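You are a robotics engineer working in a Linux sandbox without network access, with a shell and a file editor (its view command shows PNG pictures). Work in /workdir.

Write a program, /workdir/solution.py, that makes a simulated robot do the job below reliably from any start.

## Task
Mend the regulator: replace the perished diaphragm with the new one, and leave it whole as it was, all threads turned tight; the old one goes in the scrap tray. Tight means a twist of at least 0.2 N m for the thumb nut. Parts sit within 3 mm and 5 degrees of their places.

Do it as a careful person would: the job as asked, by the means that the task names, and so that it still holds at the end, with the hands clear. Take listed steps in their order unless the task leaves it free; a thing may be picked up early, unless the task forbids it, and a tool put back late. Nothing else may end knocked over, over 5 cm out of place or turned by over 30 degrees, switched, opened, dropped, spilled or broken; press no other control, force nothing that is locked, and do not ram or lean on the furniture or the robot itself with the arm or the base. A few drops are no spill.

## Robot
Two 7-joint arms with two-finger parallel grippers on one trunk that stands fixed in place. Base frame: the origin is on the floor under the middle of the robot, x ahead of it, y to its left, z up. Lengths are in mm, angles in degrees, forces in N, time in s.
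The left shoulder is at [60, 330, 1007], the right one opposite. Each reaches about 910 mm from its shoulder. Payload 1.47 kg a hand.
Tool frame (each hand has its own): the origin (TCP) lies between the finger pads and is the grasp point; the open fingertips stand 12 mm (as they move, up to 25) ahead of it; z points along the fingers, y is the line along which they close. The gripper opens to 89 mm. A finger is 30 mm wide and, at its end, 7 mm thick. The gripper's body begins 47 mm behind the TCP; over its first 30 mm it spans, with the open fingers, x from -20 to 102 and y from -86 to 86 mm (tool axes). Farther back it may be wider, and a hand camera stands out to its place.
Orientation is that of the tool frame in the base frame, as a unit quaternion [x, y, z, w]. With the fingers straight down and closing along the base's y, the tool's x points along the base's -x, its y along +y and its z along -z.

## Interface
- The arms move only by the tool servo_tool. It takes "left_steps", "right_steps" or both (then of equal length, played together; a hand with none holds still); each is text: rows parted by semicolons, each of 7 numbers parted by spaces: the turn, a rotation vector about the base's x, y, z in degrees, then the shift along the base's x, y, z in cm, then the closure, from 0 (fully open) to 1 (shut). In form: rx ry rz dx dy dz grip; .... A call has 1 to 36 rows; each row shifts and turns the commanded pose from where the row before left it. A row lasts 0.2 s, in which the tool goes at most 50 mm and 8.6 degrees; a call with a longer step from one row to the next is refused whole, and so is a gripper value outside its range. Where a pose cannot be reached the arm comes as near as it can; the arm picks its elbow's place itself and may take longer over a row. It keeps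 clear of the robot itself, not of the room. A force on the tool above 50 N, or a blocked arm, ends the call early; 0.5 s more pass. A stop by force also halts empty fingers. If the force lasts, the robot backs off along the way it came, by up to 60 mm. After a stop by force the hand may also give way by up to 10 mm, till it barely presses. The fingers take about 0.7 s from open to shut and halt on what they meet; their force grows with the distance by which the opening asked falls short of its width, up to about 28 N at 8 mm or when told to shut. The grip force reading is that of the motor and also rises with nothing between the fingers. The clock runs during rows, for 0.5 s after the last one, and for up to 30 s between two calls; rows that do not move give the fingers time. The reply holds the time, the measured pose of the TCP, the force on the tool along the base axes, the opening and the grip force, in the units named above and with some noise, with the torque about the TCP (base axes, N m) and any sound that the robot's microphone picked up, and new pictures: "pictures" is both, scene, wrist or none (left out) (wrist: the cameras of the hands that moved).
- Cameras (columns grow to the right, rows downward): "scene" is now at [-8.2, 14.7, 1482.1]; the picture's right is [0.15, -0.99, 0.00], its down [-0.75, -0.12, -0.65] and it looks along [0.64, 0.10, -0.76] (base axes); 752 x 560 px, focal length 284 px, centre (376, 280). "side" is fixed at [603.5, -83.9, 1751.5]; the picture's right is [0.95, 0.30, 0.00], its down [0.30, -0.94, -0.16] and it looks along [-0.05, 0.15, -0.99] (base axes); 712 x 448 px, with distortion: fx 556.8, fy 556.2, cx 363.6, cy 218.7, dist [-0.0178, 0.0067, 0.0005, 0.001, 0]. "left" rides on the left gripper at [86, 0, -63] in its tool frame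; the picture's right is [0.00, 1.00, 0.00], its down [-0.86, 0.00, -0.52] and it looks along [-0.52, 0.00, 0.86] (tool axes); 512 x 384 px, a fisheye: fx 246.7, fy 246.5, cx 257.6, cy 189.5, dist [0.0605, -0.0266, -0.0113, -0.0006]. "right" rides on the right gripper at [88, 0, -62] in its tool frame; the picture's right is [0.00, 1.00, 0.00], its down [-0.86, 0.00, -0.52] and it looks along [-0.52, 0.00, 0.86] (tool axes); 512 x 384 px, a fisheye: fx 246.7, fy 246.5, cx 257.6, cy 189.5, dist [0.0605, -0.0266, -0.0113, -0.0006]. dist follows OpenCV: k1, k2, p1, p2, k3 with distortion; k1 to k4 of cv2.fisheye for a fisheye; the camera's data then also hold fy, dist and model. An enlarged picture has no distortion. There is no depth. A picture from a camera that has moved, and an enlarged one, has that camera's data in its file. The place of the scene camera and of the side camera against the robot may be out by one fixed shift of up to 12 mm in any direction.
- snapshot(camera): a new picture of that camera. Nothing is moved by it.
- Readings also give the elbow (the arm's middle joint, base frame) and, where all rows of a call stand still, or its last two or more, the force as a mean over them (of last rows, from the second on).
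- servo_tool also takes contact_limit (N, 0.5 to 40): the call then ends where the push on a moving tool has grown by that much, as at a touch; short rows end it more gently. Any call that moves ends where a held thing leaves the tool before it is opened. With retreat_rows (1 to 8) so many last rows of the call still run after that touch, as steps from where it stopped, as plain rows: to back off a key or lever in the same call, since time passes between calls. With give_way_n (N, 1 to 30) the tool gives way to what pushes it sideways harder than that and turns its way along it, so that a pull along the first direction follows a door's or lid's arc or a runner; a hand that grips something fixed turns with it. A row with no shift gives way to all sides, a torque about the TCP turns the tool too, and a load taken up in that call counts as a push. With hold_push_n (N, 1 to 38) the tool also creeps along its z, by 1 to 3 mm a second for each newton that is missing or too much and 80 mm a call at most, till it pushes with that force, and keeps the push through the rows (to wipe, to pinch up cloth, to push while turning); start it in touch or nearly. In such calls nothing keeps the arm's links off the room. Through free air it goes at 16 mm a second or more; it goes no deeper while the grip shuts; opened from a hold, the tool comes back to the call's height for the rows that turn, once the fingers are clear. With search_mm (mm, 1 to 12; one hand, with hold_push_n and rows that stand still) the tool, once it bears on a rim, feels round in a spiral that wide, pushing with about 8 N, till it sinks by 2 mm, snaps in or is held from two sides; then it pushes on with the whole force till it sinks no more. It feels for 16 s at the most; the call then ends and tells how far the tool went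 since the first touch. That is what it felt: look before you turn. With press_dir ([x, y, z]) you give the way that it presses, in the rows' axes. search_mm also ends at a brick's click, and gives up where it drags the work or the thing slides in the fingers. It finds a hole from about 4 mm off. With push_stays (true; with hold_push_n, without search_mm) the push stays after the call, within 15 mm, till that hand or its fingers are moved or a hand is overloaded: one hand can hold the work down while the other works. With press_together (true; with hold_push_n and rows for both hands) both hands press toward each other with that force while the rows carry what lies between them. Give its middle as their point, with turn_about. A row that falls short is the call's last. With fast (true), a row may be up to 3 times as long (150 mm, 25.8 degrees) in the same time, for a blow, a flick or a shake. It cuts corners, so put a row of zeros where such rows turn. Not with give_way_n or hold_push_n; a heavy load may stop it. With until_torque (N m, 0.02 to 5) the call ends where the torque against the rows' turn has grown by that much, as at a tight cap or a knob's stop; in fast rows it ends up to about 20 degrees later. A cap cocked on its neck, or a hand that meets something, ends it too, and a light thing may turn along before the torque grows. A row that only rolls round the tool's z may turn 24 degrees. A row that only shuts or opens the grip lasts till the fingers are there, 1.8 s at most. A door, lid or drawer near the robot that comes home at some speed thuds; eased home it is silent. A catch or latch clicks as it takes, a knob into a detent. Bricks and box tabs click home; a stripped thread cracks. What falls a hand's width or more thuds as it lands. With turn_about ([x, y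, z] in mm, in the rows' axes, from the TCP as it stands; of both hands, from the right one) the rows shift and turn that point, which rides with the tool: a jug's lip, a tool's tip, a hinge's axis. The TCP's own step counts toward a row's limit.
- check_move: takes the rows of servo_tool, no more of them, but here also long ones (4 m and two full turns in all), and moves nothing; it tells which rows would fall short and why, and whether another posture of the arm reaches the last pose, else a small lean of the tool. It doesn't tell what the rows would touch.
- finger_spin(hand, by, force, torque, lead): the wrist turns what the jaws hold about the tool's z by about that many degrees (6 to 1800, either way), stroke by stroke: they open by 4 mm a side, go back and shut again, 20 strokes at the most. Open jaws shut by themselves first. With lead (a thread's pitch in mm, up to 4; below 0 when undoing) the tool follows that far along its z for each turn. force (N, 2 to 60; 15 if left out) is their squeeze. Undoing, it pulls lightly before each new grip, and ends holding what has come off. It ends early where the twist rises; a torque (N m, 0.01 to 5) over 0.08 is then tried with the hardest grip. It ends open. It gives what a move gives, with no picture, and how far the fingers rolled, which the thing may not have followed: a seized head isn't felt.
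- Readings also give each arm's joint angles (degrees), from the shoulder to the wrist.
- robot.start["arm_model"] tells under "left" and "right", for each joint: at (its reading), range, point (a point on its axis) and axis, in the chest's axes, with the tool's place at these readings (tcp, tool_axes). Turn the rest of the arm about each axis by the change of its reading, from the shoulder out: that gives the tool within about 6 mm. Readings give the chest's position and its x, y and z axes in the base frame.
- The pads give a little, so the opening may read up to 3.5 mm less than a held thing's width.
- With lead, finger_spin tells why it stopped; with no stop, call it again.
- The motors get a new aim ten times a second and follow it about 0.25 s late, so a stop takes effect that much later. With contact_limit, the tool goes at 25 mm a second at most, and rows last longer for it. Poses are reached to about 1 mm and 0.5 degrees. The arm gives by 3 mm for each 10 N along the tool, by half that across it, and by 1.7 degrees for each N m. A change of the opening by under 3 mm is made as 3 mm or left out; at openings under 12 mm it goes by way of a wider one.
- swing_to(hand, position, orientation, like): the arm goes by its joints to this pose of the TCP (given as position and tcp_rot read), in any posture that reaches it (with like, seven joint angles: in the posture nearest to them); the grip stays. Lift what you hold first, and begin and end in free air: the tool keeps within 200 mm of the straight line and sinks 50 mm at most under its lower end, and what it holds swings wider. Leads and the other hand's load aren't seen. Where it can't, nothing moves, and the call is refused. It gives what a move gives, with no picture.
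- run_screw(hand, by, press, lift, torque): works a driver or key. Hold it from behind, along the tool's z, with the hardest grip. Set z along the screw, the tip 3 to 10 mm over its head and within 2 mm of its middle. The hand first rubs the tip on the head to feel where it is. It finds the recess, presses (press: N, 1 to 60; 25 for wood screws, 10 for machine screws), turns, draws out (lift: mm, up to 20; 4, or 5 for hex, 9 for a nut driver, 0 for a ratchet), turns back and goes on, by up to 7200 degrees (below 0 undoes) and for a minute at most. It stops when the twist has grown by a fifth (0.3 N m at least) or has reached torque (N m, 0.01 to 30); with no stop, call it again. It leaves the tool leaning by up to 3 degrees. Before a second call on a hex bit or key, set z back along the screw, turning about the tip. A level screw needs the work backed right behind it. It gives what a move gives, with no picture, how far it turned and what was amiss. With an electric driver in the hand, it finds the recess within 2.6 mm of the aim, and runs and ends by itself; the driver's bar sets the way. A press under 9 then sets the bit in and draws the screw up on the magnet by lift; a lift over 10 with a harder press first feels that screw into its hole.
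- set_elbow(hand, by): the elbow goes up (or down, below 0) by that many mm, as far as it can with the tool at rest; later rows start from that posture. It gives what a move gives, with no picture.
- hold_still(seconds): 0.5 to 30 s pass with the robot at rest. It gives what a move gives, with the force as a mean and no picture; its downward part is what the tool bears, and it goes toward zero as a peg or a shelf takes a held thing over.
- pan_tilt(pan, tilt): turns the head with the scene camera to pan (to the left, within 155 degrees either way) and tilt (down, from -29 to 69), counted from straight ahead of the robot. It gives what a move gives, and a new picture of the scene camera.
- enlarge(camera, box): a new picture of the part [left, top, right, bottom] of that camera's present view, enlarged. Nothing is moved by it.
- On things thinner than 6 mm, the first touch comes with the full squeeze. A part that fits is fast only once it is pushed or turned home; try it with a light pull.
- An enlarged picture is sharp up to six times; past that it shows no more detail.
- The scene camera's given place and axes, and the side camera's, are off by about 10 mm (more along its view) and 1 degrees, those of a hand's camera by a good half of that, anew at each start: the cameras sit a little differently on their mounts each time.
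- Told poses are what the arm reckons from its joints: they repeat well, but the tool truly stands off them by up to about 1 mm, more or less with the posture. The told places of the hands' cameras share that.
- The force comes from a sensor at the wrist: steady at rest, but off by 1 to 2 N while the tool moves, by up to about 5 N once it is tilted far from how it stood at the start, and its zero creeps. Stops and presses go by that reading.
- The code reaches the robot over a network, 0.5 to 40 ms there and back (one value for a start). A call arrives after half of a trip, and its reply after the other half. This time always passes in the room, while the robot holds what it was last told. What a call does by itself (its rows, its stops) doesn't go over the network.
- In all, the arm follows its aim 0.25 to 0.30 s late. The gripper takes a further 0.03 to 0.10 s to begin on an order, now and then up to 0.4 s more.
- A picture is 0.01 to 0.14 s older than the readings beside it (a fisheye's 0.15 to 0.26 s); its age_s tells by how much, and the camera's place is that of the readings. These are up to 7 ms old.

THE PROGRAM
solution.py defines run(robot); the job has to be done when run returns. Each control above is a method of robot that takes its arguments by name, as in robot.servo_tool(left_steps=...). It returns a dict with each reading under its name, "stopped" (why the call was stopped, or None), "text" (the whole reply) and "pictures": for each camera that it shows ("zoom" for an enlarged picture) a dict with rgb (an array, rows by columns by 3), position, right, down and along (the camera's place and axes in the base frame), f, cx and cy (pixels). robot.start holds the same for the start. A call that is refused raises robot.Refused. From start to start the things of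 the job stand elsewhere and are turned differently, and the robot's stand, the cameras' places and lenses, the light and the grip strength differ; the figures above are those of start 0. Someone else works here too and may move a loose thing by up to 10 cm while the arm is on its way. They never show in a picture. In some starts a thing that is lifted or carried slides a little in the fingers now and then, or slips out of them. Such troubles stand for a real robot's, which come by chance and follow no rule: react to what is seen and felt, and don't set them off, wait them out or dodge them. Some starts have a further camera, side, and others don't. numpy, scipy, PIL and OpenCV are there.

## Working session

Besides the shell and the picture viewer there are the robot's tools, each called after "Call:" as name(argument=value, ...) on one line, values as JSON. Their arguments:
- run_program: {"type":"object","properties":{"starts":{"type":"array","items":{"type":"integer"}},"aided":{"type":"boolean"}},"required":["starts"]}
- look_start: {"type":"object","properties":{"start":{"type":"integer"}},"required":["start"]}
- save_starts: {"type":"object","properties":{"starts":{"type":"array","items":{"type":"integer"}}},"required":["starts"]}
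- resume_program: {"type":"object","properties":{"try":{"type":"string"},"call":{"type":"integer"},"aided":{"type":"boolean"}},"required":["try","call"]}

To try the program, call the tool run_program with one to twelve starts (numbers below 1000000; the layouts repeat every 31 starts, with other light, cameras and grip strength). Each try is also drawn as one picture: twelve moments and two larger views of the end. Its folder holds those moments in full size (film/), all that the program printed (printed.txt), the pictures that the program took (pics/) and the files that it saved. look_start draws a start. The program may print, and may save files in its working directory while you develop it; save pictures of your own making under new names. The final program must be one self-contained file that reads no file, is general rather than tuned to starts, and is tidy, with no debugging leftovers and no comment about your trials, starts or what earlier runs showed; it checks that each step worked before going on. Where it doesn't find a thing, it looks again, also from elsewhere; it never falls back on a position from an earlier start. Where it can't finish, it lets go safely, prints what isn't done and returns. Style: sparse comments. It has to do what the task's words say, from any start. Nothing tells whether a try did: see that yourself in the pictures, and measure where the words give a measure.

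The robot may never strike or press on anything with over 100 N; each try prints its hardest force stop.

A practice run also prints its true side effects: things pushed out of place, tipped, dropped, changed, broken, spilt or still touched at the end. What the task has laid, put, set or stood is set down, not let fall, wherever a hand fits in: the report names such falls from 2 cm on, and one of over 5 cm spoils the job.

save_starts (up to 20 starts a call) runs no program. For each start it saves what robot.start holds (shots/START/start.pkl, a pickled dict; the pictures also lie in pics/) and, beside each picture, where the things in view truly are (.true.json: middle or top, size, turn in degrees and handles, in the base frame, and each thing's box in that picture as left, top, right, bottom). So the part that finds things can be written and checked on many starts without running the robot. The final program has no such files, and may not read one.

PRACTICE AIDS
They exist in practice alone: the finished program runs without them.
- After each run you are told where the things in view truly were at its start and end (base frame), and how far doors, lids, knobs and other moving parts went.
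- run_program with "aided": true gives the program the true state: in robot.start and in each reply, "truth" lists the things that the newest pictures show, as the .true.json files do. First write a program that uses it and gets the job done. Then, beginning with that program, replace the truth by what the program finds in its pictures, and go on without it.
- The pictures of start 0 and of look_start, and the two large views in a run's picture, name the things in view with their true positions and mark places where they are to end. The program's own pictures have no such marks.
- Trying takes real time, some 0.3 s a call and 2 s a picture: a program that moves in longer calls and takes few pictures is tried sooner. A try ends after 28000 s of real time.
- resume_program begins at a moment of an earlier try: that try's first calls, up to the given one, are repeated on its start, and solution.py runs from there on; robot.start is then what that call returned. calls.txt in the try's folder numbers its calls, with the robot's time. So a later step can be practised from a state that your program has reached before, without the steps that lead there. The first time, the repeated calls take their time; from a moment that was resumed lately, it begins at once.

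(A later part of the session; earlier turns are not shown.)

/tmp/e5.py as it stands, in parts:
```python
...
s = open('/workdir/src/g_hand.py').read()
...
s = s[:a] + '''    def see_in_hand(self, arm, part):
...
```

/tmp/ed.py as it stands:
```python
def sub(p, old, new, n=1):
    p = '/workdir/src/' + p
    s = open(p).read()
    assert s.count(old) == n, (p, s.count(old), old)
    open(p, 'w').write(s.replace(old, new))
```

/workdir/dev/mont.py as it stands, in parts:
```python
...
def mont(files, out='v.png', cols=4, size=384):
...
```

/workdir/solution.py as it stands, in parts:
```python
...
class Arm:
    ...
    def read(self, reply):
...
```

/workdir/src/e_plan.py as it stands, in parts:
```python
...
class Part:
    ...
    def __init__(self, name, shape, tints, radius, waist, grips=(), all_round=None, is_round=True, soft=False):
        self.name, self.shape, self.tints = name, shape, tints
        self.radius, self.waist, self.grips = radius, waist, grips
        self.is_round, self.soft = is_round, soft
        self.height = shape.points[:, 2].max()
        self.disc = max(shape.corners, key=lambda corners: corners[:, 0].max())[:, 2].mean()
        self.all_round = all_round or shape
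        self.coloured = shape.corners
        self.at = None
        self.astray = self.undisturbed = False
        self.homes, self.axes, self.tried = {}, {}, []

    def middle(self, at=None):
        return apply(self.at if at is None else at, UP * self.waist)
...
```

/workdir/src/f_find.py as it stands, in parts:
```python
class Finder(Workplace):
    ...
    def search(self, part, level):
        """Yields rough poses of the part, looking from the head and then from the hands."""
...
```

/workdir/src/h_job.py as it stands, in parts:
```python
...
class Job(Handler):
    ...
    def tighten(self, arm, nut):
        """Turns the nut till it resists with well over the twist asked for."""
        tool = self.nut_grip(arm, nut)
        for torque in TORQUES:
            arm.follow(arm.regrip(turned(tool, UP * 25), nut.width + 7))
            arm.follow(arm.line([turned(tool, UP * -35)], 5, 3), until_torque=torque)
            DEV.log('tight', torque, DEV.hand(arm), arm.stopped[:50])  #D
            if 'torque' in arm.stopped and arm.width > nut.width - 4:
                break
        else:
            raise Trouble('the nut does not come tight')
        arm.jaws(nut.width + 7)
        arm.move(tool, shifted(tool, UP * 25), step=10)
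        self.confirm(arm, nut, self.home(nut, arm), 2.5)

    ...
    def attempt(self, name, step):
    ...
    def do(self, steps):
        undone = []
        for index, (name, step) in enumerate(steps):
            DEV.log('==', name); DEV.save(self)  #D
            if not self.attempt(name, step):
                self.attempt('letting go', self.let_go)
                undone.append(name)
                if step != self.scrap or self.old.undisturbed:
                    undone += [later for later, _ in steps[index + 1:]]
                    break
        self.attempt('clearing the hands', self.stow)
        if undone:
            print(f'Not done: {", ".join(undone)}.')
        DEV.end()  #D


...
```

Call:
run_program(starts=[68,75,76,77,93,94,95,96,97,98,99,100], aided=true)

```text
start 68: the program ran to its end; ended at 803 s after 335 calls; force stops 0; side effects: none; picture: runs/036_start68/film.png
truly, at the start (base frame, mm): new diaphragm middle [532.0, 21.0, 751.0], turned -68.0 degrees; regulator cover middle [655.0, 30.0, 814.0], turned -90.0 degrees; thumb nut middle [655.0, 74.0, 816.0], turned -90.0 degrees; thumb nut middle [655.0, -14.0, 816.0], turned -90.0 degrees; scrap top [655.0, 300.0, 744.0], turned -90.0 degrees; scrap tray middle [655.0, 300.0, 754.0], turned -90.0 degrees
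truly, at the end (base frame, mm): new diaphragm middle [655.0, 30.0, 806.0], turned -69.0 degrees; regulator cover middle [655.0, 29.0, 814.0], turned -90.0 degrees; thumb nut middle [655.0, 74.0, 816.0], turned -76.0 degrees; thumb nut middle [655.0, -14.0, 816.0], turned -78.0 degrees; perished diaphragm middle [655.0, 299.0, 755.0], turned -90.0 degrees; scrap top [655.0, 300.0, 744.0], turned -90.0 degrees
While fitting the second nut: the thumb nut is no longer where it was.

start 75: the program ran to its end; ended at 785 s after 333 calls; force stops 0; side effects: none; picture: runs/036_start75/film.png
truly, at the start (base frame, mm): new diaphragm middle [641.0, -281.0, 751.0], turned -6.0 degrees; regulator cover middle [655.0, -70.0, 814.0], turned -90.0 degrees; thumb nut middle [655.0, -26.0, 816.0], turned -90.0 degrees; thumb nut middle [655.0, -114.0, 816.0], turned -90.0 degrees; scrap top [655.0, 200.0, 744.0], turned -90.0 degrees; scrap tray middle [655.0, 200.0, 754.0], turned -90.0 degrees
truly, at the end (base frame, mm): new diaphragm middle [654.0, -70.0, 806.0], turned -13.0 degrees; regulator cover middle [654.0, -70.0, 814.0], turned -90.0 degrees; thumb nut middle [655.0, -26.0, 816.0], turned -78.0 degrees; thumb nut middle [655.0, -114.0, 816.0], turned -76.0 degrees; perished diaphragm middle [655.0, 200.0, 755.0], turned -89.0 degrees; scrap top [655.0, 200.0, 744.0], turned -90.0 degrees
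While fitting the new diaphragm: the new diaphragm slipped out of the fingers.

start 76: the program ran to its end; ended at 798 s after 342 calls; force stops 0; side effects: none; picture: runs/036_start76/film.png
truly, at the start (base frame, mm): new diaphragm middle [727.0, -198.0, 751.0], turned -78.0 degrees; regulator cover middle [655.0, -20.0, 814.0], turned -90.0 degrees; thumb nut middle [655.0, 24.0, 816.0], turned -90.0 degrees; thumb nut middle [655.0, -64.0, 816.0], turned -90.0 degrees; scrap top [655.0, 250.0, 744.0], turned -90.0 degrees; scrap tray middle [655.0, 250.0, 754.0], turned -90.0 degrees
truly, at the end (base frame, mm): new diaphragm middle [656.0, -20.0, 806.0], turned -73.0 degrees; regulator cover middle [656.0, -20.0, 814.0], turned -90.0 degrees; thumb nut middle [655.0, 24.0, 816.0], turned -75.0 degrees; thumb nut middle [655.0, -64.0, 816.0], turned -75.0 degrees; perished diaphragm middle [655.0, 249.0, 755.0], turned -90.0 degrees; scrap top [655.0, 250.0, 744.0], turned -90.0 degrees
While fitting the new diaphragm: the new diaphragm is no longer where it was.

start 77: the program ran to its end; ended at 755 s after 318 calls; force stops 0; side effects: none; picture: runs/036_start77/film.png
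truly, at the start (base frame, mm): new diaphragm middle [601.0, -419.0, 751.0], turned -113.0 degrees; regulator cover middle [655.0, -70.0, 814.0], turned -90.0 degrees; thumb nut middle [655.0, -26.0, 816.0], turned -90.0 degrees; thumb nut middle [655.0, -114.0, 816.0], turned -90.0 degrees; scrap top [655.0, 200.0, 744.0], turned -90.0 degrees; scrap tray middle [655.0, 200.0, 754.0], turned -90.0 degrees
truly, at the end (base frame, mm): new diaphragm middle [655.0, -70.0, 806.0], turned -112.0 degrees; regulator cover middle [655.0, -70.0, 814.0], turned -90.0 degrees; thumb nut middle [655.0, -26.0, 816.0], turned -74.0 degrees; thumb nut middle [655.0, -114.0, 816.0], turned -77.0 degrees; perished diaphragm middle [655.0, 199.0, 755.0], turned -90.0 degrees; scrap top [655.0, 200.0, 744.0], turned -90.0 degrees

start 93: the program ran to its end; ended at 796 s after 331 calls; force stops 0; side effects: none; picture: runs/036_start93/film.png
truly, at the start (base frame, mm): new diaphragm middle [608.0, -197.0, 751.0], turned -146.0 degrees; regulator cover middle [655.0, -20.0, 814.0], turned -90.0 degrees; thumb nut middle [655.0, 24.0, 816.0], turned -90.0 degrees; thumb nut middle [655.0, -64.0, 816.0], turned -90.0 degrees; scrap top [655.0, 250.0, 744.0], turned -90.0 degrees; scrap tray middle [655.0, 250.0, 754.0], turned -90.0 degrees
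truly, at the end (base frame, mm): new diaphragm middle [655.0, -20.0, 806.0], turned -145.0 degrees; regulator cover middle [655.0, -21.0, 814.0], turned -89.0 degrees; thumb nut middle [655.0, 24.0, 816.0], turned -75.0 degrees; thumb nut middle [655.0, -64.0, 816.0], turned -69.0 degrees; perished diaphragm middle [655.0, 250.0, 755.0], turned -89.0 degrees; scrap top [655.0, 250.0, 744.0], turned -90.0 degrees

start 94: the program ran to its end; ended at 760 s after 308 calls; force stops 0; side effects: none; picture: runs/036_start94/film.png
truly, at the start (base frame, mm): new diaphragm middle [617.0, -86.0, 751.0], turned -117.0 degrees; regulator cover middle [705.0, 80.0, 814.0], turned -90.0 degrees; thumb nut middle [705.0, 124.0, 816.0], turned -90.0 degrees; thumb nut middle [705.0, 36.0, 816.0], turned -90.0 degrees; scrap top [705.0, 350.0, 744.0], turned -90.0 degrees; scrap tray middle [705.0, 350.0, 754.0], turned -90.0 degrees; regulator leaflet middle [887.0, 306.0, 873.0], turned -90.0 degrees
truly, at the end (base frame, mm): new diaphragm middle [705.0, 79.0, 806.0], turned -117.0 degrees; regulator cover middle [705.0, 79.0, 814.0], turned -90.0 degrees; thumb nut middle [705.0, 124.0, 816.0], turned -89.0 degrees; thumb nut middle [705.0, 36.0, 816.0], turned -76.0 degrees; perished diaphragm middle [706.0, 350.0, 755.0], turned -90.0 degrees; scrap top [705.0, 350.0, 744.0], turned -90.0 degrees

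start 95: the program ran to its end; ended at 800 s after 343 calls; force stops 0; side effects: none; picture: runs/036_start95/film.png
truly, at the start (base frame, mm): new diaphragm middle [744.0, -109.0, 751.0], turned -40.0 degrees; regulator cover middle [655.0, -120.0, 814.0], turned -90.0 degrees; thumb nut middle [655.0, -76.0, 816.0], turned -90.0 degrees; thumb nut middle [655.0, -164.0, 816.0], turned -90.0 degrees; scrap top [655.0, 150.0, 744.0], turned -90.0 degrees; scrap tray middle [655.0, 150.0, 754.0], turned -90.0 degrees
truly, at the end (base frame, mm): new diaphragm middle [655.0, -120.0, 806.0], turned -115.0 degrees; regulator cover middle [656.0, -121.0, 814.0], turned -90.0 degrees; thumb nut middle [655.0, -76.0, 816.0], turned -75.0 degrees; thumb nut middle [655.0, -164.0, 816.0], turned -68.0 degrees; perished diaphragm middle [654.0, 150.0, 755.0], turned -89.0 degrees; scrap top [655.0, 150.0, 744.0], turned -90.0 degrees

start 96: the program ran to its end; ended at 847 s after 347 calls; force stops 0; side effects: none; picture: runs/036_start96/film.png
truly, at the start (base frame, mm): new diaphragm middle [626.0, -127.0, 751.0], turned 99.0 degrees; regulator cover middle [655.0, 30.0, 814.0], turned -90.0 degrees; thumb nut middle [655.0, 74.0, 816.0], turned -90.0 degrees; thumb nut middle [655.0, -14.0, 816.0], turned -90.0 degrees; scrap top [655.0, 300.0, 744.0], turned -90.0 degrees; scrap tray middle [655.0, 300.0, 754.0], turned -90.0 degrees
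truly, at the end (base frame, mm): new diaphragm middle [655.0, 30.0, 806.0], turned 106.0 degrees; regulator cover middle [655.0, 29.0, 814.0], turned -90.0 degrees; thumb nut middle [655.0, 74.0, 816.0], turned -75.0 degrees; thumb nut middle [655.0, -14.0, 816.0], turned -62.0 degrees; perished diaphragm middle [654.0, 299.0, 755.0], turned -91.0 degrees; scrap top [655.0, 300.0, 744.0], turned -90.0 degrees
While fitting the new diaphragm: the new diaphragm is no longer where it was.

start 97: the program ran to its end; ended at 824 s after 348 calls; force stops 0; side effects: none; picture: runs/036_start97/film.png
truly, at the start (base frame, mm): new diaphragm middle [608.0, -302.0, 751.0], turned -122.0 degrees; regulator cover middle [655.0, -20.0, 814.0], turned -90.0 degrees; thumb nut middle [655.0, 24.0, 816.0], turned -90.0 degrees; thumb nut middle [655.0, -64.0, 816.0], turned -90.0 degrees; scrap top [655.0, 250.0, 744.0], turned -90.0 degrees; scrap tray middle [655.0, 250.0, 754.0], turned -90.0 degrees
truly, at the end (base frame, mm): new diaphragm middle [656.0, -20.0, 806.0], turned -117.0 degrees; regulator cover middle [656.0, -20.0, 814.0], turned -90.0 degrees; thumb nut middle [655.0, 24.0, 816.0], turned -75.0 degrees; thumb nut middle [655.0, -64.0, 816.0], turned -78.0 degrees; perished diaphragm middle [655.0, 249.0, 755.0], turned -89.0 degrees; scrap top [655.0, 250.0, 744.0], turned -90.0 degrees
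While fitting the new diaphragm: the new diaphragm is no longer where it was.

start 98: the program ran to its end; ended at 780 s after 329 calls; force stops 0; side effects: none; picture: runs/036_start98/film.png
truly, at the start (base frame, mm): new diaphragm middle [593.0, -282.0, 751.0], turned -88.0 degrees; regulator cover middle [655.0, -70.0, 814.0], turned -90.0 degrees; thumb nut middle [655.0, -26.0, 816.0], turned -90.0 degrees; thumb nut middle [655.0, -114.0, 816.0], turned -90.0 degrees; scrap top [655.0, 200.0, 744.0], turned -90.0 degrees
truly, at the end (base frame, mm): new diaphragm middle [655.0, -70.0, 806.0], turned -88.0 degrees; regulator cover middle [656.0, -70.0, 814.0], turned -90.0 degrees; thumb nut middle [655.0, -26.0, 816.0], turned -77.0 degrees; thumb nut middle [655.0, -114.0, 816.0], turned -78.0 degrees; perished diaphragm middle [654.0, 199.0, 755.0], turned -92.0 degrees; scrap top [655.0, 200.0, 744.0], turned -90.0 degrees

start 99: the program ran to its end; ended at 770 s after 320 calls; force stops 0; side effects: none; picture: runs/036_start99/film.png
truly, at the start (base frame, mm): new diaphragm middle [532.0, 21.0, 751.0], turned -68.0 degrees; regulator cover middle [655.0, 30.0, 814.0], turned -90.0 degrees; thumb nut middle [655.0, 74.0, 816.0], turned -90.0 degrees; thumb nut middle [655.0, -14.0, 816.0], turned -90.0 degrees; scrap top [655.0, 300.0, 744.0], turned -90.0 degrees; scrap tray middle [655.0, 300.0, 754.0], turned -90.0 degrees
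truly, at the end (base frame, mm): new diaphragm middle [655.0, 29.0, 806.0], turned -69.0 degrees; regulator cover middle [655.0, 30.0, 814.0], turned -90.0 degrees; thumb nut middle [655.0, 74.0, 816.0], turned -76.0 degrees; thumb nut middle [655.0, -14.0, 816.0], turned -64.0 degrees; perished diaphragm middle [655.0, 301.0, 755.0], turned -89.0 degrees; scrap top [655.0, 300.0, 744.0], turned -90.0 degrees

start 100: the program ran to its end; ended at 783 s after 327 calls; force stops 0; side effects: none; picture: runs/036_start100/film.png
truly, at the start (base frame, mm): new diaphragm middle [683.0, -165.0, 751.0], turned -160.0 degrees; regulator cover middle [655.0, -20.0, 814.0], turned -90.0 degrees; thumb nut middle [655.0, 24.0, 816.0], turned -90.0 degrees; thumb nut middle [655.0, -64.0, 816.0], turned -90.0 degrees; scrap top [655.0, 250.0, 744.0], turned -90.0 degrees; scrap tray middle [655.0, 250.0, 754.0], turned -90.0 degrees
truly, at the end (base frame, mm): new diaphragm middle [655.0, -19.0, 806.0], turned -160.0 degrees; regulator cover middle [655.0, -20.0, 814.0], turned -90.0 degrees; thumb nut middle [655.0, 24.0, 816.0], turned -92.0 degrees; thumb nut middle [655.0, -64.0, 816.0], turned -77.0 degrees; perished diaphragm middle [655.0, 249.0, 755.0], turned -89.0 degrees; scrap top [655.0, 250.0, 744.0], turned -90.0 degrees
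```

```bash
cd /workdir; grep -h " tight " runs/036_start9[34]/log.txt | grep -v '==' | cut -c1-200; echo; grep -h "#[0-9]* tight " runs/036_*/log.txt | python3 -c "
import sys,re,numpy as np
L=[l for l in sys.stdin]
print(len(L), set(l.split()[3] for l in L))
z=np.array([abs(float(re.search(r'tq\[.*, (.*?)\]',l).group(1))) for l in L]); print(np.sort(z))
"; grep -il "leant\|crack" runs/036_*/log.txt; grep -h "reply" runs/036_*/log.txt | sed 's/.*reply: //; s/[0-9.-]\+/N/g' | cut -c1-170 | sort | uniq -c | sort -rn | head -20; grep -h "max left" runs/036_*/log.txt
```

```text
  612 #258 tight 0.33 [654.9  23.4 836.1] y105.2 t0.3 w24.7 f[-0.3, 0.1, 0.2] tq[0.16, 0.01, -0.09] stopped in row 4 (left hand): the torque grew by t
  756 #306 tight 0.33 [655.5 -64.7 836.3] y-71.3 t0.2 w25.1 f[0.8, -0.7, 0.5] tq[0.02, 0.26, 0.02] stopped in row 3 (right hand): the torque grew by 
  767 #314 tight 0.33 [655.  -63.8 835.8] y-69.5 t0.2 w24.7 f[1.3, -0.1, 0.1] tq[0.03, 0.15, -0.17] stopped in row 3 (right hand): the torque grew by 
  787 #325 tight 0.33 [655.1  23.5 835.4] y103.5 t0.1 w24.7 f[0.5, -0.2, 0.2] tq[0.06, 0.0, -0.18] stopped in row 5 (left hand): the torque grew by t
  593 #244 tight 0.33 [704.8 124.6 834.7] y89.1 t0.1 w24.8 f[-0.1, 0.7, 0.8] tq[-0.07, 0.07, -0.05] stopped in row 10 (left hand): the torque grew by 
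  726 #286 tight 0.33 [704.9  36.  834.6] y101.7 t0.2 w24.8 f[0.0, 0.9, 0.5] tq[-0.1, 0.07, -0.06] stopped in row 6 (left hand): the torque grew by t
  738 #294 tight 0.33 [704.8  36.6 834.5] y101.2 t0.4 w24.8 f[0.0, 1.0, 0.3] tq[-0.16, 0.04, -0.06] stopped in row 6 (left hand): the torque grew by t
  752 #302 tight 0.33 [705.  124.3 834.6] y87.7 t0.0 w24.8 f[0.7, 0.6, 0.3] tq[-0.13, -0.04, -0.02] stopped in row 10 (left hand): the torque grew by 

51 {'0.24', '0.33', '0.28'}
[0.01 0.01 0.02 0.02 0.02 0.03 0.03 0.03 0.04 0.04 0.05 0.06 0.06 0.06
 0.06 0.06 0.07 0.07 0.08 0.09 0.09 0.09 0.09 0.1  0.1  0.1  0.1  0.1
 0.11 0.11 0.12 0.12 0.12 0.12 0.12 0.14 0.14 0.15 0.16 0.16 0.16 0.17
 0.17 0.17 0.18 0.18 0.18 0.2  0.2  0.21 0.26]
     65 stopped in row N (right hand): the force on the tool changed by as much as was asked; the commanded pose now lies on the row's line, as far along as the tool got
     45 stopped in row N (right hand): the torque grew by the amount asked; the commanded pose is now the measured one
     45 stopped in row N (left hand): the force on the tool changed by as much as was asked; the commanded pose now lies on the row's line, as far along as the tool got
     27 stopped in row N (left hand): the torque grew by the amount asked; the commanded pose is now the measured one
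      1 the right tool went since the first touch: [N, N, N] | stopped in row N (right hand): it sank and bears again, or is held from two sides; the commanded pose is now the me
      1 stopped in row N (right hand): the held thing left the tool; the commanded pose is now the measured one
  783 #327 end; max left elbow y 323.9
  803 #335 end; max left elbow y 339.1
  785 #333 end; max left elbow y 317.9
  798 #342 end; max left elbow y 330.2
  754 #318 end; max left elbow y 315.1
  796 #331 end; max left elbow y 327.9
  760 #308 end; max left elbow y 375.9
  800 #343 end; max left elbow y 309.0
  847 #347 end; max left elbow y 337.9
  824 #348 end; max left elbow y 325.0
  780 #329 end; max left elbow y 314.0
  770 #320 end; max left elbow y 348.2
```

```bash
cd /workdir; grep " tight 0.2" runs/03[26]_*/log.txt runs/02[456]_*/log.txt | cut -c1-220; f=$(grep -l " tight 0.24" runs/036_*/log.txt); grep -B6 -A30 " tight 0.28" $f | grep -v reply | cut -c1-200
```

```text
runs/032_start69/log.txt:  812 #331 tight 0.28 [655.1 -64.5 835.1] y-80.2 t0.2 w24.8 f[0.8, 1.0, -0.4] tq[-0.12, 0.05, -0.03] stopped in row 7 (right hand): the torque grew by 
runs/032_start69/log.txt:  848 #346 tight 0.28 [655.2  23.3 835.1] y89.8 t0.1 w24.8 f[-0.3, -0.9, -0.9] tq[0.06, -0.13, -0.03] stopped in row 10 (left hand): the torque grew by 
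runs/036_start96/log.txt:  815 #328 tight 0.28 [654.8 -14.1 834.9] y-124.8 t0.0 w25.6 f[-0.7, -0.4, 0.0] tq[-0.03, -0.04, 0.02] 
runs/036_start96/log.txt:  819 #330 tight 0.24 [654.5 -13.8 835.2] y-65.5 t0.3 w24.8 f[0.8, 1.2, -0.5] tq[0.02, -0.1, 0.04] stopped in row 3 (right hand): the torque grew by 
runs/026_start46/log.txt: 1029 #440 tight 0.28 [655.1 -25.7 835.4] y-125.4 t0.2 w25.5 f[-0.2, -0.4, 0.6] tq[0.01, 0.02, 0.04] 
runs/026_start46/log.txt: 1032 #442 tight 0.24 [655.1 -26.4 835.4] y-66.1 t0.2 w25.2 f[-0.6, -0.8, 0.6] tq[0.05, -0.21, 0.09] stopped in row 2 (right hand): the torque grew by 
  783 #316 tight 0.33 [654.9 -14.4 834.9] y-97.3 t0.1 w24.8 f[0.0, 0.1, -0.3] tq[0.04, 0.01, -0.08] stopped in row 13 (right hand): the torque grew by
  786 #319   see thumb nut [653.5 -15.2 807. ] y-89.8 t0.0 0.97 1.0 | err [-1.5 -1.2 -1. ] true yaw -59.0 tilt 0
  786 #319 == checking that the second nut is tight
  799 #324 tight 0.33 [654.7 -14.1 834.9] y-124.7 t0.0 w25.6 f[-0.4, 0.2, -0.3] tq[-0.04, 0.03, 0.06] 
  807 #326 tight 0.33 [654.9 -14.  835.2] y-124.8 t0.1 w25.6 f[0.1, 0.1, -0.6] tq[-0.01, 0.03, 0.07] 
  815 #328 tight 0.28 [654.8 -14.1 834.9] y-124.8 t0.0 w25.6 f[-0.7, -0.4, 0.0] tq[-0.03, -0.04, 0.02] 
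  819 #330 tight 0.24 [654.5 -13.8 835.2] y-65.5 t0.3 w24.8 f[0.8, 1.2, -0.5] tq[0.02, -0.1, 0.04] stopped in row 3 (right hand): the torque grew by 
  822 #333   see thumb nut [653.7 -15.4 807.1] y-89.8 t0.0 1.0 1.0 | err [-1.3 -1.4 -0.9] true yaw -62.0 tilt 0
  822 #333 == checking that the first nut is tight
  838 #341 tight 0.33 [654.8  74.9 834.7] y103.2 t0.0 w24.8 f[0.9, -0.4, -0.2] tq[0.02, -0.01, -0.12] stopped in row 6 (left hand): the torque grew by t
  841 #344   see thumb nut [654.3  75.3 806.7] y90.6 t0.0 1.0 1.0 | err [-0.7  1.3 -1.3] true yaw -75.0 tilt 0
  847 #347 end; max left elbow y 337.9
```

```bash
cd /workdir; python3 - <<'E'
exec(open('/tmp/ed.py').read())
sub('e_plan.py', "        self.homes, self.axes, self.tried = {}, {}, []\n", "        self.homes, self.axes, self.tried = {}, {}, []\n        self.twist = 0.\n")
sub('h_job.py', """            if 'torque' in arm.stopped and arm.width > nut.width - 4:
                break
""", """            if 'torque' in arm.stopped and arm.width > nut.width - 4:
                nut.twist = torque
                break
""")
sub('h_job.py', """        self.attempt('clearing the hands', self.stow)
        if undone:
            print(f'Not done: {", ".join(undone)}.')
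""", """        if not self.attempt('clearing the hands', self.stow):
            undone.append('clearing the hands')
        if undone:
            print(f'Not done: {", ".join(undone)}.')
        else:
            print(f'Done; the nuts hold {self.nuts[0].twist} and {self.nuts[1].twist} N m.')
""")
sub('h_job.py', '''"""Turns the nut till it resists with well over the twist asked for."""''', '''"""Turns the nut till it resists with more than the twist asked for; a grip that slides is asked for less."""''')
E
./build.sh final; awk 'length > 120 {print FILENAME": "FNR": "length}' solution.py; grep -n "DEV\|open(" solution.py; sed -n 1,20p solution.py; for p in '^class Shape' '^# Colours' '^WRIST_BEHIND' '^BITES' '^class Finder' '^class Handler' '^TORQUES'; do grep -n -B3 "$p" solution.py; echo ..; done; tail -60 solution.py
```

```text
1459 solution.py
"""Replaces the diaphragm of the water regulator."""
import math
from collections import namedtuple
from functools import cached_property, lru_cache
from itertools import cycle

import cv2
import numpy as np
from scipy.optimize import least_squares
from scipy.spatial.transform import Rotation

UP = np.array([0., 0., 1.])


class Trouble(Exception):
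    """A step did not go as it should."""


# Poses are 4 x 4 matrices in mm; angles are in degrees.

92-    return np.c_[np.cos(angles), np.sin(angles), np.zeros(count)]
93-
94-
95:class Shape:
..
244-        points.append(cells[((cells == bounds[:, 0]) | (cells == bounds[:, 1])).any(1)])
245-    return np.vstack(points)
246-
247:# Colours as log(red / green), log(blue / green), once the bench's paint is brought to its own.
..
530-    return best[0]
531-
532-
533:WRIST_BEHIND, WRIST_ASIDE, ARM_LENGTH = 247., 76., 648.
..
726-        return view
727-
728-
729:BITES = ((0, 8), (0, 4), (-6, 6), (6, 6), (-6, 4), (6, 4), (-11, 4), (11, 4))
..
908-        return None
909-
910-
911:class Finder(Workplace):
..
1116-            part.at, part.undisturbed = self.home(part, first), True
1117-
1118-
1119:class Handler(Finder):
..
1289-            self.set_down(arm, part, self.free_spot(arm, part, arm.in_hand, round(arm.held_width)))
1290-
1291-
1292:TORQUES = (0.33, 0.33, 0.28, 0.24)
..
        self.confirm(arm, part, part.at, 2.7)

    def screw_on(self, nut):
        self.tighten(self.run_down(nut), nut)

    def check_tight(self, nut):
        arm = self.fitters(nut)[0]
        self.use(arm)
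        tool = self.nut_grip(arm, nut)
        arm.travel(shifted(tool, UP * 22), self.clear, nut.width + 12)
        if arm.feel(tool, 4, 5) and arm.at[2, 3] > tool[2, 3] + 2.5:
            raise Trouble('the fingers met something on the way to the nut')
        self.tighten(arm, nut)

    def attempt(self, name, step):
        for count in range(TRIES):
            try:
                if count:
                    self.let_go()
                step()
                return True
            except (Trouble, self.robot.Refused, ValueError, cv2.error) as trouble:
                print(f'While {name}: {trouble}.')
        return False

    def steps(self):
        first, second = self.nuts
        return [('finding the regulator', self.get_bearings),
                ('finding the tray and the new diaphragm', self.take_stock),
                ('taking off the first nut', lambda: self.take_off(first)),
                ('taking off the second nut', lambda: self.take_off(second)),
                ('taking off the cover', lambda: self.take_off(self.cover)),
                ('scrapping the old diaphragm', self.scrap),
                ('fitting the new diaphragm', lambda: self.fit_part(self.new, RECESS_DEPTH)),
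                ('fitting the cover', lambda: self.fit_part(self.cover, STUD_TOP)),
                ('fitting the first nut', lambda: self.screw_on(first)),
                ('fitting the second nut', lambda: self.screw_on(second)),
                ('checking that the second nut is tight', lambda: self.check_tight(second)),
                ('checking that the first nut is tight', lambda: self.check_tight(first))]

    def do(self, steps):
        undone = []
        for index, (name, step) in enumerate(steps):
            if not self.attempt(name, step):
                self.attempt('letting go', self.let_go)
                undone.append(name)
                if step != self.scrap or self.old.undisturbed:
                    undone += [later for later, _ in steps[index + 1:]]
                    break
        if not self.attempt('clearing the hands', self.stow):
            undone.append('clearing the hands')
        if undone:
            print(f'Not done: {", ".join(undone)}.')
        else:
            print(f'Done; the nuts hold {self.nuts[0].twist} and {self.nuts[1].twist} N m.')


def run(robot):
    job = Job(robot)
    job.do(job.steps())
```

```bash
cd /workdir; sed -i '1s/^/\n/' src/c_vision.py; python3 - <<'E'
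exec(open('/tmp/ed.py').read())
sub('e_plan.py', "BITES = (", "# How far the fingertips may stand beside and past the point that they grip.\nBITES = (")
E
./build.sh final; grep -n -B3 '^# Colours' solution.py; rm -rf src_v7; cp -r src src_v7; cp solution.py final_v1.py; md5sum solution.py
```

```text
1461 solution.py
245-    return np.vstack(points)
246-
247-
248:# Colours as log(red / green), log(blue / green), once the bench's paint is brought to its own.
9cb2f5f62683b3f4615e9652dffd0f27  solution.py
```

Call:
run_program(starts=[16,17,18,19,20,21,22,23,24,25])

```text
start 16: the program ran to its end; ended at 786 s after 322 calls; force stops 0; side effects: none; picture: runs/037_start16/film.png
truly, at the start (base frame, mm): new diaphragm middle [699.0, -266.0, 751.0], turned -24.0 degrees; regulator cover middle [655.0, -70.0, 814.0], turned -90.0 degrees; thumb nut middle [655.0, -26.0, 816.0], turned -90.0 degrees; thumb nut middle [655.0, -114.0, 816.0], turned -90.0 degrees; scrap top [655.0, 200.0, 744.0], turned -90.0 degrees; scrap tray middle [655.0, 200.0, 754.0], turned -90.0 degrees
truly, at the end (base frame, mm): new diaphragm middle [656.0, -70.0, 806.0], turned -24.0 degrees; regulator cover middle [656.0, -71.0, 814.0], turned -90.0 degrees; thumb nut middle [655.0, -26.0, 816.0], turned -90.0 degrees; thumb nut middle [655.0, -114.0, 816.0], turned -77.0 degrees; perished diaphragm middle [655.0, 200.0, 755.0], turned -89.0 degrees; scrap top [655.0, 200.0, 744.0], turned -90.0 degrees
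Done; the nuts hold 0.33 and 0.33 N m.

start 17: the program ran to its end; ended at 831 s after 346 calls; force stops 0; side effects: none; picture: runs/037_start17/film.png
truly, at the start (base frame, mm): new diaphragm middle [601.0, -251.0, 751.0], turned 178.0 degrees; regulator cover middle [655.0, -20.0, 814.0], turned -90.0 degrees; thumb nut middle [655.0, 24.0, 816.0], turned -90.0 degrees; thumb nut middle [655.0, -64.0, 816.0], turned -90.0 degrees; scrap top [655.0, 250.0, 744.0], turned -90.0 degrees; scrap tray middle [655.0, 250.0, 754.0], turned -90.0 degrees
truly, at the end (base frame, mm): new diaphragm middle [655.0, -20.0, 806.0], turned 177.0 degrees; regulator cover middle [655.0, -20.0, 814.0], turned -90.0 degrees; thumb nut middle [655.0, 24.0, 816.0], turned -75.0 degrees; thumb nut middle [655.0, -64.0, 816.0], turned -75.0 degrees; perished diaphragm middle [655.0, 249.0, 755.0], turned -89.0 degrees; scrap top [655.0, 250.0, 744.0], turned -90.0 degrees
While fitting the second nut: the thumb nut is no longer where it was.
Done; the nuts hold 0.33 and 0.33 N m.

start 18: the program ran to its end; ended at 806 s after 343 calls; force stops 0; side effects: none; picture: runs/037_start18/film.png
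truly, at the start (base frame, mm): new diaphragm middle [581.0, -132.0, 751.0], turned -134.0 degrees; regulator cover middle [655.0, 80.0, 814.0], turned -90.0 degrees; thumb nut middle [655.0, 124.0, 816.0], turned -90.0 degrees; thumb nut middle [655.0, 36.0, 816.0], turned -90.0 degrees; scrap top [655.0, 350.0, 744.0], turned -90.0 degrees; scrap tray middle [655.0, 350.0, 754.0], turned -90.0 degrees
truly, at the end (base frame, mm): new diaphragm middle [656.0, 79.0, 806.0], turned -135.0 degrees; regulator cover middle [656.0, 80.0, 814.0], turned -90.0 degrees; thumb nut middle [655.0, 124.0, 816.0], turned -76.0 degrees; thumb nut middle [655.0, 36.0, 816.0], turned -75.0 degrees; perished diaphragm middle [655.0, 350.0, 755.0], turned -90.0 degrees; scrap top [655.0, 350.0, 744.0], turned -90.0 degrees
While fitting the new diaphragm: the new diaphragm has shifted between the fingers.
Done; the nuts hold 0.33 and 0.33 N m.

start 19: the program ran to its end; ended at 802 s after 331 calls; force stops 0; side effects: none; picture: runs/037_start19/film.png
truly, at the start (base frame, mm): new diaphragm middle [572.0, -260.0, 751.0], turned -176.0 degrees; regulator cover middle [655.0, -20.0, 814.0], turned -90.0 degrees; thumb nut middle [655.0, 24.0, 816.0], turned -90.0 degrees; thumb nut middle [655.0, -64.0, 816.0], turned -90.0 degrees; scrap top [655.0, 250.0, 744.0], turned -90.0 degrees; scrap tray middle [655.0, 250.0, 754.0], turned -90.0 degrees
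truly, at the end (base frame, mm): new diaphragm middle [655.0, -20.0, 806.0], turned -176.0 degrees; regulator cover middle [654.0, -20.0, 814.0], turned -90.0 degrees; thumb nut middle [655.0, 24.0, 816.0], turned -75.0 degrees; thumb nut middle [655.0, -64.0, 816.0], turned -76.0 degrees; perished diaphragm middle [655.0, 249.0, 755.0], turned -91.0 degrees; scrap top [655.0, 250.0, 744.0], turned -90.0 degrees
Done; the nuts hold 0.33 and 0.33 N m.

start 20: the program ran to its end; ended at 795 s after 338 calls; force stops 0; side effects: none; picture: runs/037_start20/film.png
truly, at the start (base frame, mm): new diaphragm middle [643.0, -291.0, 751.0], turned 23.0 degrees; regulator cover middle [655.0, -120.0, 814.0], turned -90.0 degrees; thumb nut middle [655.0, -76.0, 816.0], turned -90.0 degrees; thumb nut middle [655.0, -164.0, 816.0], turned -90.0 degrees; scrap top [655.0, 150.0, 744.0], turned -90.0 degrees
truly, at the end (base frame, mm): new diaphragm middle [655.0, -119.0, 806.0], turned 22.0 degrees; regulator cover middle [656.0, -120.0, 814.0], turned -90.0 degrees; thumb nut middle [655.0, -76.0, 816.0], turned -75.0 degrees; thumb nut middle [655.0, -164.0, 816.0], turned -75.0 degrees; perished diaphragm middle [655.0, 150.0, 755.0], turned -100.0 degrees; scrap top [655.0, 150.0, 744.0], turned -90.0 degrees
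While scrapping the old diaphragm: the old diaphragm slipped out of the fingers.
Done; the nuts hold 0.33 and 0.33 N m.

start 21: the program ran to its end; ended at 797 s after 339 calls; force stops 0; side effects: none; picture: runs/037_start21/film.png
truly, at the start (base frame, mm): new diaphragm middle [554.0, -152.0, 751.0], turned -47.0 degrees; regulator cover middle [655.0, -70.0, 814.0], turned -90.0 degrees; thumb nut middle [655.0, -26.0, 816.0], turned -90.0 degrees; thumb nut middle [655.0, -114.0, 816.0], turned -90.0 degrees; scrap top [655.0, 200.0, 744.0], turned -90.0 degrees
truly, at the end (base frame, mm): new diaphragm middle [655.0, -71.0, 806.0], turned -52.0 degrees; regulator cover middle [655.0, -71.0, 814.0], turned -90.0 degrees; thumb nut middle [655.0, -26.0, 816.0], turned -74.0 degrees; thumb nut middle [655.0, -114.0, 816.0], turned -75.0 degrees; perished diaphragm middle [657.0, 200.0, 755.0], turned 165.0 degrees; scrap top [655.0, 200.0, 744.0], turned -90.0 degrees
While fitting the new diaphragm: the new diaphragm is no longer where it was.
Done; the nuts hold 0.33 and 0.33 N m.

start 22: the program ran to its end; ended at 983 s after 419 calls; force stops 0; side effects: wr nut0 on the floor; picture: runs/037_start22/film.png
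truly, at the start (base frame, mm): new diaphragm middle [633.0, -172.0, 751.0], turned 46.0 degrees; regulator cover middle [655.0, -20.0, 814.0], turned -90.0 degrees; thumb nut middle [655.0, 24.0, 816.0], turned -90.0 degrees; thumb nut middle [655.0, -64.0, 816.0], turned -90.0 degrees; scrap top [655.0, 250.0, 744.0], turned -90.0 degrees; scrap tray middle [655.0, 250.0, 754.0], turned -90.0 degrees
truly, at the end (base frame, mm): new diaphragm middle [633.0, -172.0, 751.0], turned 46.0 degrees; regulator cover middle [655.0, -20.0, 814.0], turned -90.0 degrees; thumb nut middle [37.0, -209.0, 8.0], turned 108.0 degrees; thumb nut middle [655.0, -64.0, 816.0], turned -90.0 degrees; scrap top [655.0, 250.0, 744.0], turned -90.0 degrees
While taking off the first nut: the thumb nut slipped out of the fingers.
While taking off the first nut: the thumb nut slipped out of the fingers.
While taking off the first nut: the thumb nut was not found.
While taking off the first nut: the thumb nut was not found.
While taking off the first nut: the thumb nut was not found.
While taking off the first nut: the thumb nut was not found.
While taking off the first nut: the thumb nut was not found.
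While taking off the first nut: the thumb nut was not found.
While taking off the first nut: the thumb nut was not found.
Not done: taking off the first nut, taking off the second nut, taking off the cover, scrapping the old diaphragm, fitting the new diaphragm, fitting the cover, fitting the first nut, fitting the second nut, checking that the second nut is tight, checking that the first nut is tight.

start 23: the program ran to its end; ended at 1066 s after 460 calls; force stops 0; side effects: none; picture: runs/037_start23/film.png
truly, at the start (base frame, mm): new diaphragm middle [623.0, -422.0, 751.0], turned -98.0 degrees; regulator cover middle [655.0, -120.0, 814.0], turned -90.0 degrees; thumb nut middle [655.0, -76.0, 816.0], turned -90.0 degrees; thumb nut middle [655.0, -164.0, 816.0], turned -90.0 degrees; scrap top [655.0, 150.0, 744.0], turned -90.0 degrees
truly, at the end (base frame, mm): new diaphragm middle [655.0, -121.0, 806.0], turned -105.0 degrees; regulator cover middle [655.0, -120.0, 814.0], turned -90.0 degrees; thumb nut middle [655.0, -76.0, 816.0], turned -78.0 degrees; thumb nut middle [655.0, -164.0, 816.0], turned -2.0 degrees; perished diaphragm middle [655.0, 149.0, 755.0], turned -89.0 degrees; scrap top [655.0, 150.0, 744.0], turned -90.0 degrees
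While finding the tray and the new diaphragm: the scrap tray was not found.
While taking off the second nut: the thumb nut slipped out of the fingers.
While taking off the cover: the cover slipped out of the fingers.
While fitting the new diaphragm: the new diaphragm slipped out of the fingers.
While fitting the new diaphragm: the new diaphragm slipped out of the fingers.
Done; the nuts hold 0.33 and 0.33 N m.

start 24: the program ran to its end; ended at 824 s after 340 calls; force stops 0; side effects: none; picture: runs/037_start24/film.png
truly, at the start (base frame, mm): new diaphragm middle [663.0, -207.0, 751.0], turned -57.0 degrees; regulator cover middle [655.0, -20.0, 814.0], turned -90.0 degrees; thumb nut middle [655.0, 24.0, 816.0], turned -90.0 degrees; thumb nut middle [655.0, -64.0, 816.0], turned -90.0 degrees; scrap top [655.0, 250.0, 744.0], turned -90.0 degrees; scrap tray middle [655.0, 250.0, 754.0], turned -90.0 degrees
truly, at the end (base frame, mm): new diaphragm middle [655.0, -20.0, 806.0], turned -57.0 degrees; regulator cover middle [656.0, -20.0, 814.0], turned -90.0 degrees; thumb nut middle [655.0, 24.0, 816.0], turned -77.0 degrees; thumb nut middle [655.0, -64.0, 816.0], turned -76.0 degrees; perished diaphragm middle [654.0, 250.0, 755.0], turned -89.0 degrees; scrap top [655.0, 250.0, 744.0], turned -90.0 degrees
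While fitting the first nut: the thumb nut is no longer where it was.
Done; the nuts hold 0.33 and 0.33 N m.

start 25: the program ran to its end; ended at 814 s after 333 calls; force stops 0; side effects: none; picture: runs/037_start25/film.png
truly, at the start (base frame, mm): new diaphragm middle [631.0, -307.0, 751.0], turned 9.0 degrees; regulator cover middle [655.0, 30.0, 814.0], turned -90.0 degrees; thumb nut middle [655.0, 74.0, 816.0], turned -90.0 degrees; thumb nut middle [655.0, -14.0, 816.0], turned -90.0 degrees; scrap top [655.0, 300.0, 744.0], turned -90.0 degrees
truly, at the end (base frame, mm): new diaphragm middle [656.0, 30.0, 806.0], turned 10.0 degrees; regulator cover middle [656.0, 30.0, 814.0], turned -90.0 degrees; thumb nut middle [655.0, 74.0, 816.0], turned -75.0 degrees; thumb nut middle [655.0, -14.0, 816.0], turned -77.0 degrees; perished diaphragm middle [656.0, 300.0, 755.0], turned -90.0 degrees; scrap top [655.0, 300.0, 744.0], turned -90.0 degrees
Done; the nuts hold 0.33 and 0.33 N m.
```

View /workdir/runs/037_start22/film.png

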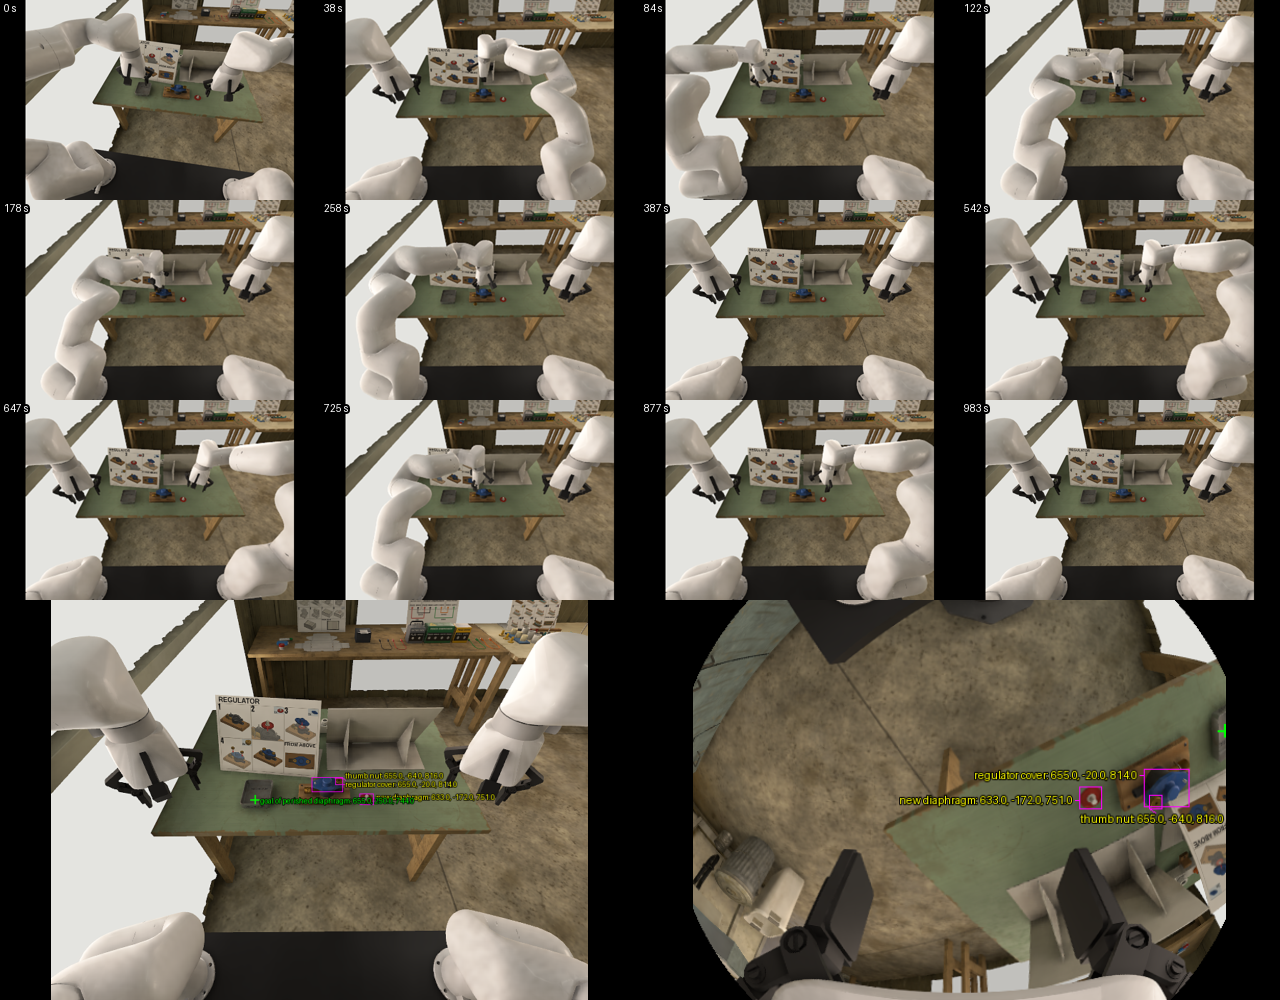

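```bash
cd /workdir; sed -n 88,150p runs/037_start22/calls.txt | tr '\n' ';'; echo; ls runs/037_start22/pics | grep png | tr '\n' ' '; echo; sed -n 30,110p runs/037_start23/calls.txt | tr '\n' ';'; ls runs/037_start23/pics | grep png | head -60| tr '\n' ' '
```

```text
88 203.1 s servo_tool;89 207.3 s servo_tool;90 211.7 s servo_tool;91 215.8 s servo_tool;92 220.4 s servo_tool;93 224.9 s servo_tool;94 226.1 s servo_tool;95 227.8 s servo_tool;96 229.7 s servo_tool;97 230.7 s servo_tool;98 232.0 s servo_tool;99 233.6 s swing_to;100 236.0 s servo_tool;101 236.0 s snapshot;102 239.8 s servo_tool;103 239.8 s enlarge;104 243.8 s servo_tool;105 243.8 s enlarge;106 257.7 s servo_tool;107 257.7 s snapshot;108 264.4 s servo_tool;109 264.4 s enlarge;110 265.8 s servo_tool;111 267.3 s servo_tool;112 268.4 s servo_tool;113 270.2 s servo_tool;114 273.9 s servo_tool;115 275.1 s servo_tool;116 277.0 s swing_to;117 279.1 s servo_tool;118 279.1 s snapshot;119 281.1 s swing_to;120 283.2 s swing_to;121 284.2 s pan_tilt;122 284.3 s enlarge;123 289.9 s swing_to;124 291.9 s servo_tool;125 291.9 s enlarge;126 296.1 s servo_tool;127 296.1 s enlarge;128 300.5 s servo_tool;129 303.6 s swing_to;130 305.8 s swing_to;131 308.1 s swing_to;132 311.5 s servo_tool;133 311.5 s enlarge;134 315.6 s servo_tool;135 315.6 s enlarge;136 324.2 s servo_tool;137 324.2 s enlarge;138 328.4 s servo_tool;139 328.4 s enlarge;140 340.2 s servo_tool;141 340.2 s snapshot;142 343.2 s swing_to;143 345.4 s swing_to;144 347.7 s swing_to;145 350.2 s servo_tool;146 350.2 s snapshot;147 354.2 s servo_tool;148 354.2 s snapshot;149 357.1 s swing_to;150 359.3 s swing_to;
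000_left.png 000_right.png 000_scene.png 000_side.png 006_scene.png 007_zoom.png 010_zoom.png 013_zoom.png 015_zoom.png 018_zoom.png 020_zoom.png 032_zoom.png 035_zoom.png 037_zoom.png 040_zoom.png 042_zoom.png 048_scene.png 049_zoom.png 053_left.png 055_zoom.png 058_zoom.png 063_scene.png 064_zoom.png 068_zoom.png 070_zoom.png 078_left.png 080_zoom.png 084_zoom.png 128_left.png 131_zoom.png 133_zoom.png 136_left.png 138_zoom.png 148_left.png 151_scene.png 152_zoom.png 155_zoom.png 157_zoom.png 164_zoom.png 166_zoom.png 169_zoom.png 171_zoom.png 173_left.png 179_right.png 181_right.png 187_left.png 192_right.png 195_right.png 199_scene.png 200_zoom.png 203_zoom.png 205_zoom.png 212_zoom.png 214_zoom.png 216_zoom.png 218_zoom.png 221_left.png 226_right.png 228_right.png 234_left.png 239_right.png 242_right.png 245_scene.png 246_zoom.png 249_zoom.png 251_zoom.png 257_zoom.png 260_zoom.png 262_zoom.png 264_zoom.png 266_left.png 272_right.png 274_right.png 279_left.png 284_right.png 288_right.png 291_scene.png 292_zoom.png 295_zoom.png 297_zoom.png 303_zoom.png 305_zoom.png 308_zoom.png 310_zoom.png 312_left.png 318_right.png 320_right.png 325_left.png 330_right.png 333_right.png 337_scene.png 338_zoom.png 341_zoom.png 343_zoom.png 349_zoom.png 351_zoom.png 354_zoom.png 356_zoom.png 358_left.png 363_right.png 365_right.png 371_left.png 376_right.png 379_right.png 382_scene.png 383_zoom.png 386_zoom.png 388_zoom.png 394_zoom.png 396_zoom.png 398_zoom.png 401_zoom.png 403_left.png 408_right.png 410_right.png 415_left.png 420_right.png 424_right.png 427_scene.png 428_zoom.png 431_zoom.png 433_zoom.png 439_zoom.png 441_zoom.png 443_zoom.png 445_zoom.png 448_left.png 453_right.png 455_right.png 460_left.png 465_right.png 
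30 57.0 s enlarge;31 60.7 s servo_tool;32 60.7 s enlarge;33 64.4 s servo_tool;34 64.4 s enlarge;35 66.5 s servo_tool;36 69.9 s swing_to;37 72.1 s swing_to;38 73.1 s pan_tilt;39 73.2 s enlarge;40 75.7 s swing_to;41 79.3 s servo_tool;42 79.3 s enlarge;43 83.5 s servo_tool;44 83.5 s enlarge;45 87.4 s servo_tool;46 87.4 s snapshot;47 89.8 s servo_tool;48 89.8 s enlarge;49 94.0 s servo_tool;50 94.0 s enlarge;51 97.2 s servo_tool;52 99.7 s swing_to;53 101.8 s swing_to;54 104.1 s swing_to;55 107.5 s servo_tool;56 107.5 s enlarge;57 111.5 s servo_tool;58 111.5 s enlarge;59 115.4 s servo_tool;60 115.4 s snapshot;61 118.5 s servo_tool;62 118.5 s enlarge;63 122.7 s servo_tool;64 122.7 s enlarge;65 129.4 s servo_tool;66 129.4 s snapshot;67 132.9 s servo_tool;68 133.0 s enlarge;69 137.1 s servo_tool;70 137.2 s enlarge;71 142.1 s servo_tool;72 142.1 s snapshot;73 145.0 s servo_tool;74 145.1 s enlarge;75 149.2 s servo_tool;76 149.3 s enlarge;77 156.3 s servo_tool;78 156.3 s snapshot;79 160.4 s servo_tool;80 160.4 s enlarge;81 164.4 s servo_tool;82 164.4 s enlarge;83 169.7 s servo_tool;84 169.7 s enlarge;85 173.9 s servo_tool;86 173.9 s enlarge;87 178.2 s servo_tool;88 178.2 s enlarge;89 182.4 s servo_tool;90 182.4 s enlarge;91 185.8 s servo_tool;92 188.1 s swing_to;93 188.8 s swing_to;94 191.0 s swing_to;95 192.0 s pan_tilt;96 192.1 s enlarge;97 194.6 s swing_to;98 196.3 s servo_tool;99 196.4 s enlarge;100 200.5 s servo_tool;101 200.6 s enlarge;102 207.6 s servo_tool;103 207.7 s snapshot;104 211.8 s servo_tool;105 211.8 s enlarge;106 215.8 s servo_tool;107 215.8 s enlarge;108 219.5 s servo_tool;109 221.1 s swing_to;110 223.3 s swing_to;000_left.png 000_right.png 000_scene.png 000_side.png 006_scene.png 007_zoom.png 010_zoom.png 013_zoom.png 015_zoom.png 018_zoom.png 020_zoom.png 033_zoom.png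 035_zoom.png 038_zoom.png 040_zoom.png 043_zoom.png 048_scene.png 049_zoom.png 053_zoom.png 055_zoom.png 058_left.png 060_zoom.png 063_zoom.png 071_zoom.png 073_zoom.png 076_right.png 078_zoom.png 081_zoom.png 084_right.png 086_zoom.png 089_zoom.png 091_right.png 094_zoom.png 096_zoom.png 099_right.png 101_zoom.png 103_zoom.png 106_zoom.png 108_zoom.png 110_zoom.png 113_zoom.png 118_scene.png 119_zoom.png 122_zoom.png 124_zoom.png 127_left.png 129_zoom.png 131_zoom.png 136_scene.png 137_zoom.png 140_zoom.png 142_zoom.png 145_right.png 147_zoom.png 150_zoom.png 190_zoom.png 193_right.png 196_zoom.png 199_zoom.png 236_right.png 
```

```bash
cd /workdir; python3 - <<'E'
import sys,cv2
sys.path.insert(0,'dev'); from mont import mont
ims=[cv2.imread('runs/037_start22/pics/%s.png'%n) for n in ('128_left','131_zoom','133_zoom','136_left','138_zoom','148_left')]
ims+=[cv2.imread('runs/037_start23/pics/%s.png'%n) for n in ('049_zoom','053_zoom','055_zoom','058_left','060_zoom','063_zoom')]
mont(ims,cols=4,size=380)
E
```

```text
(no output)
```

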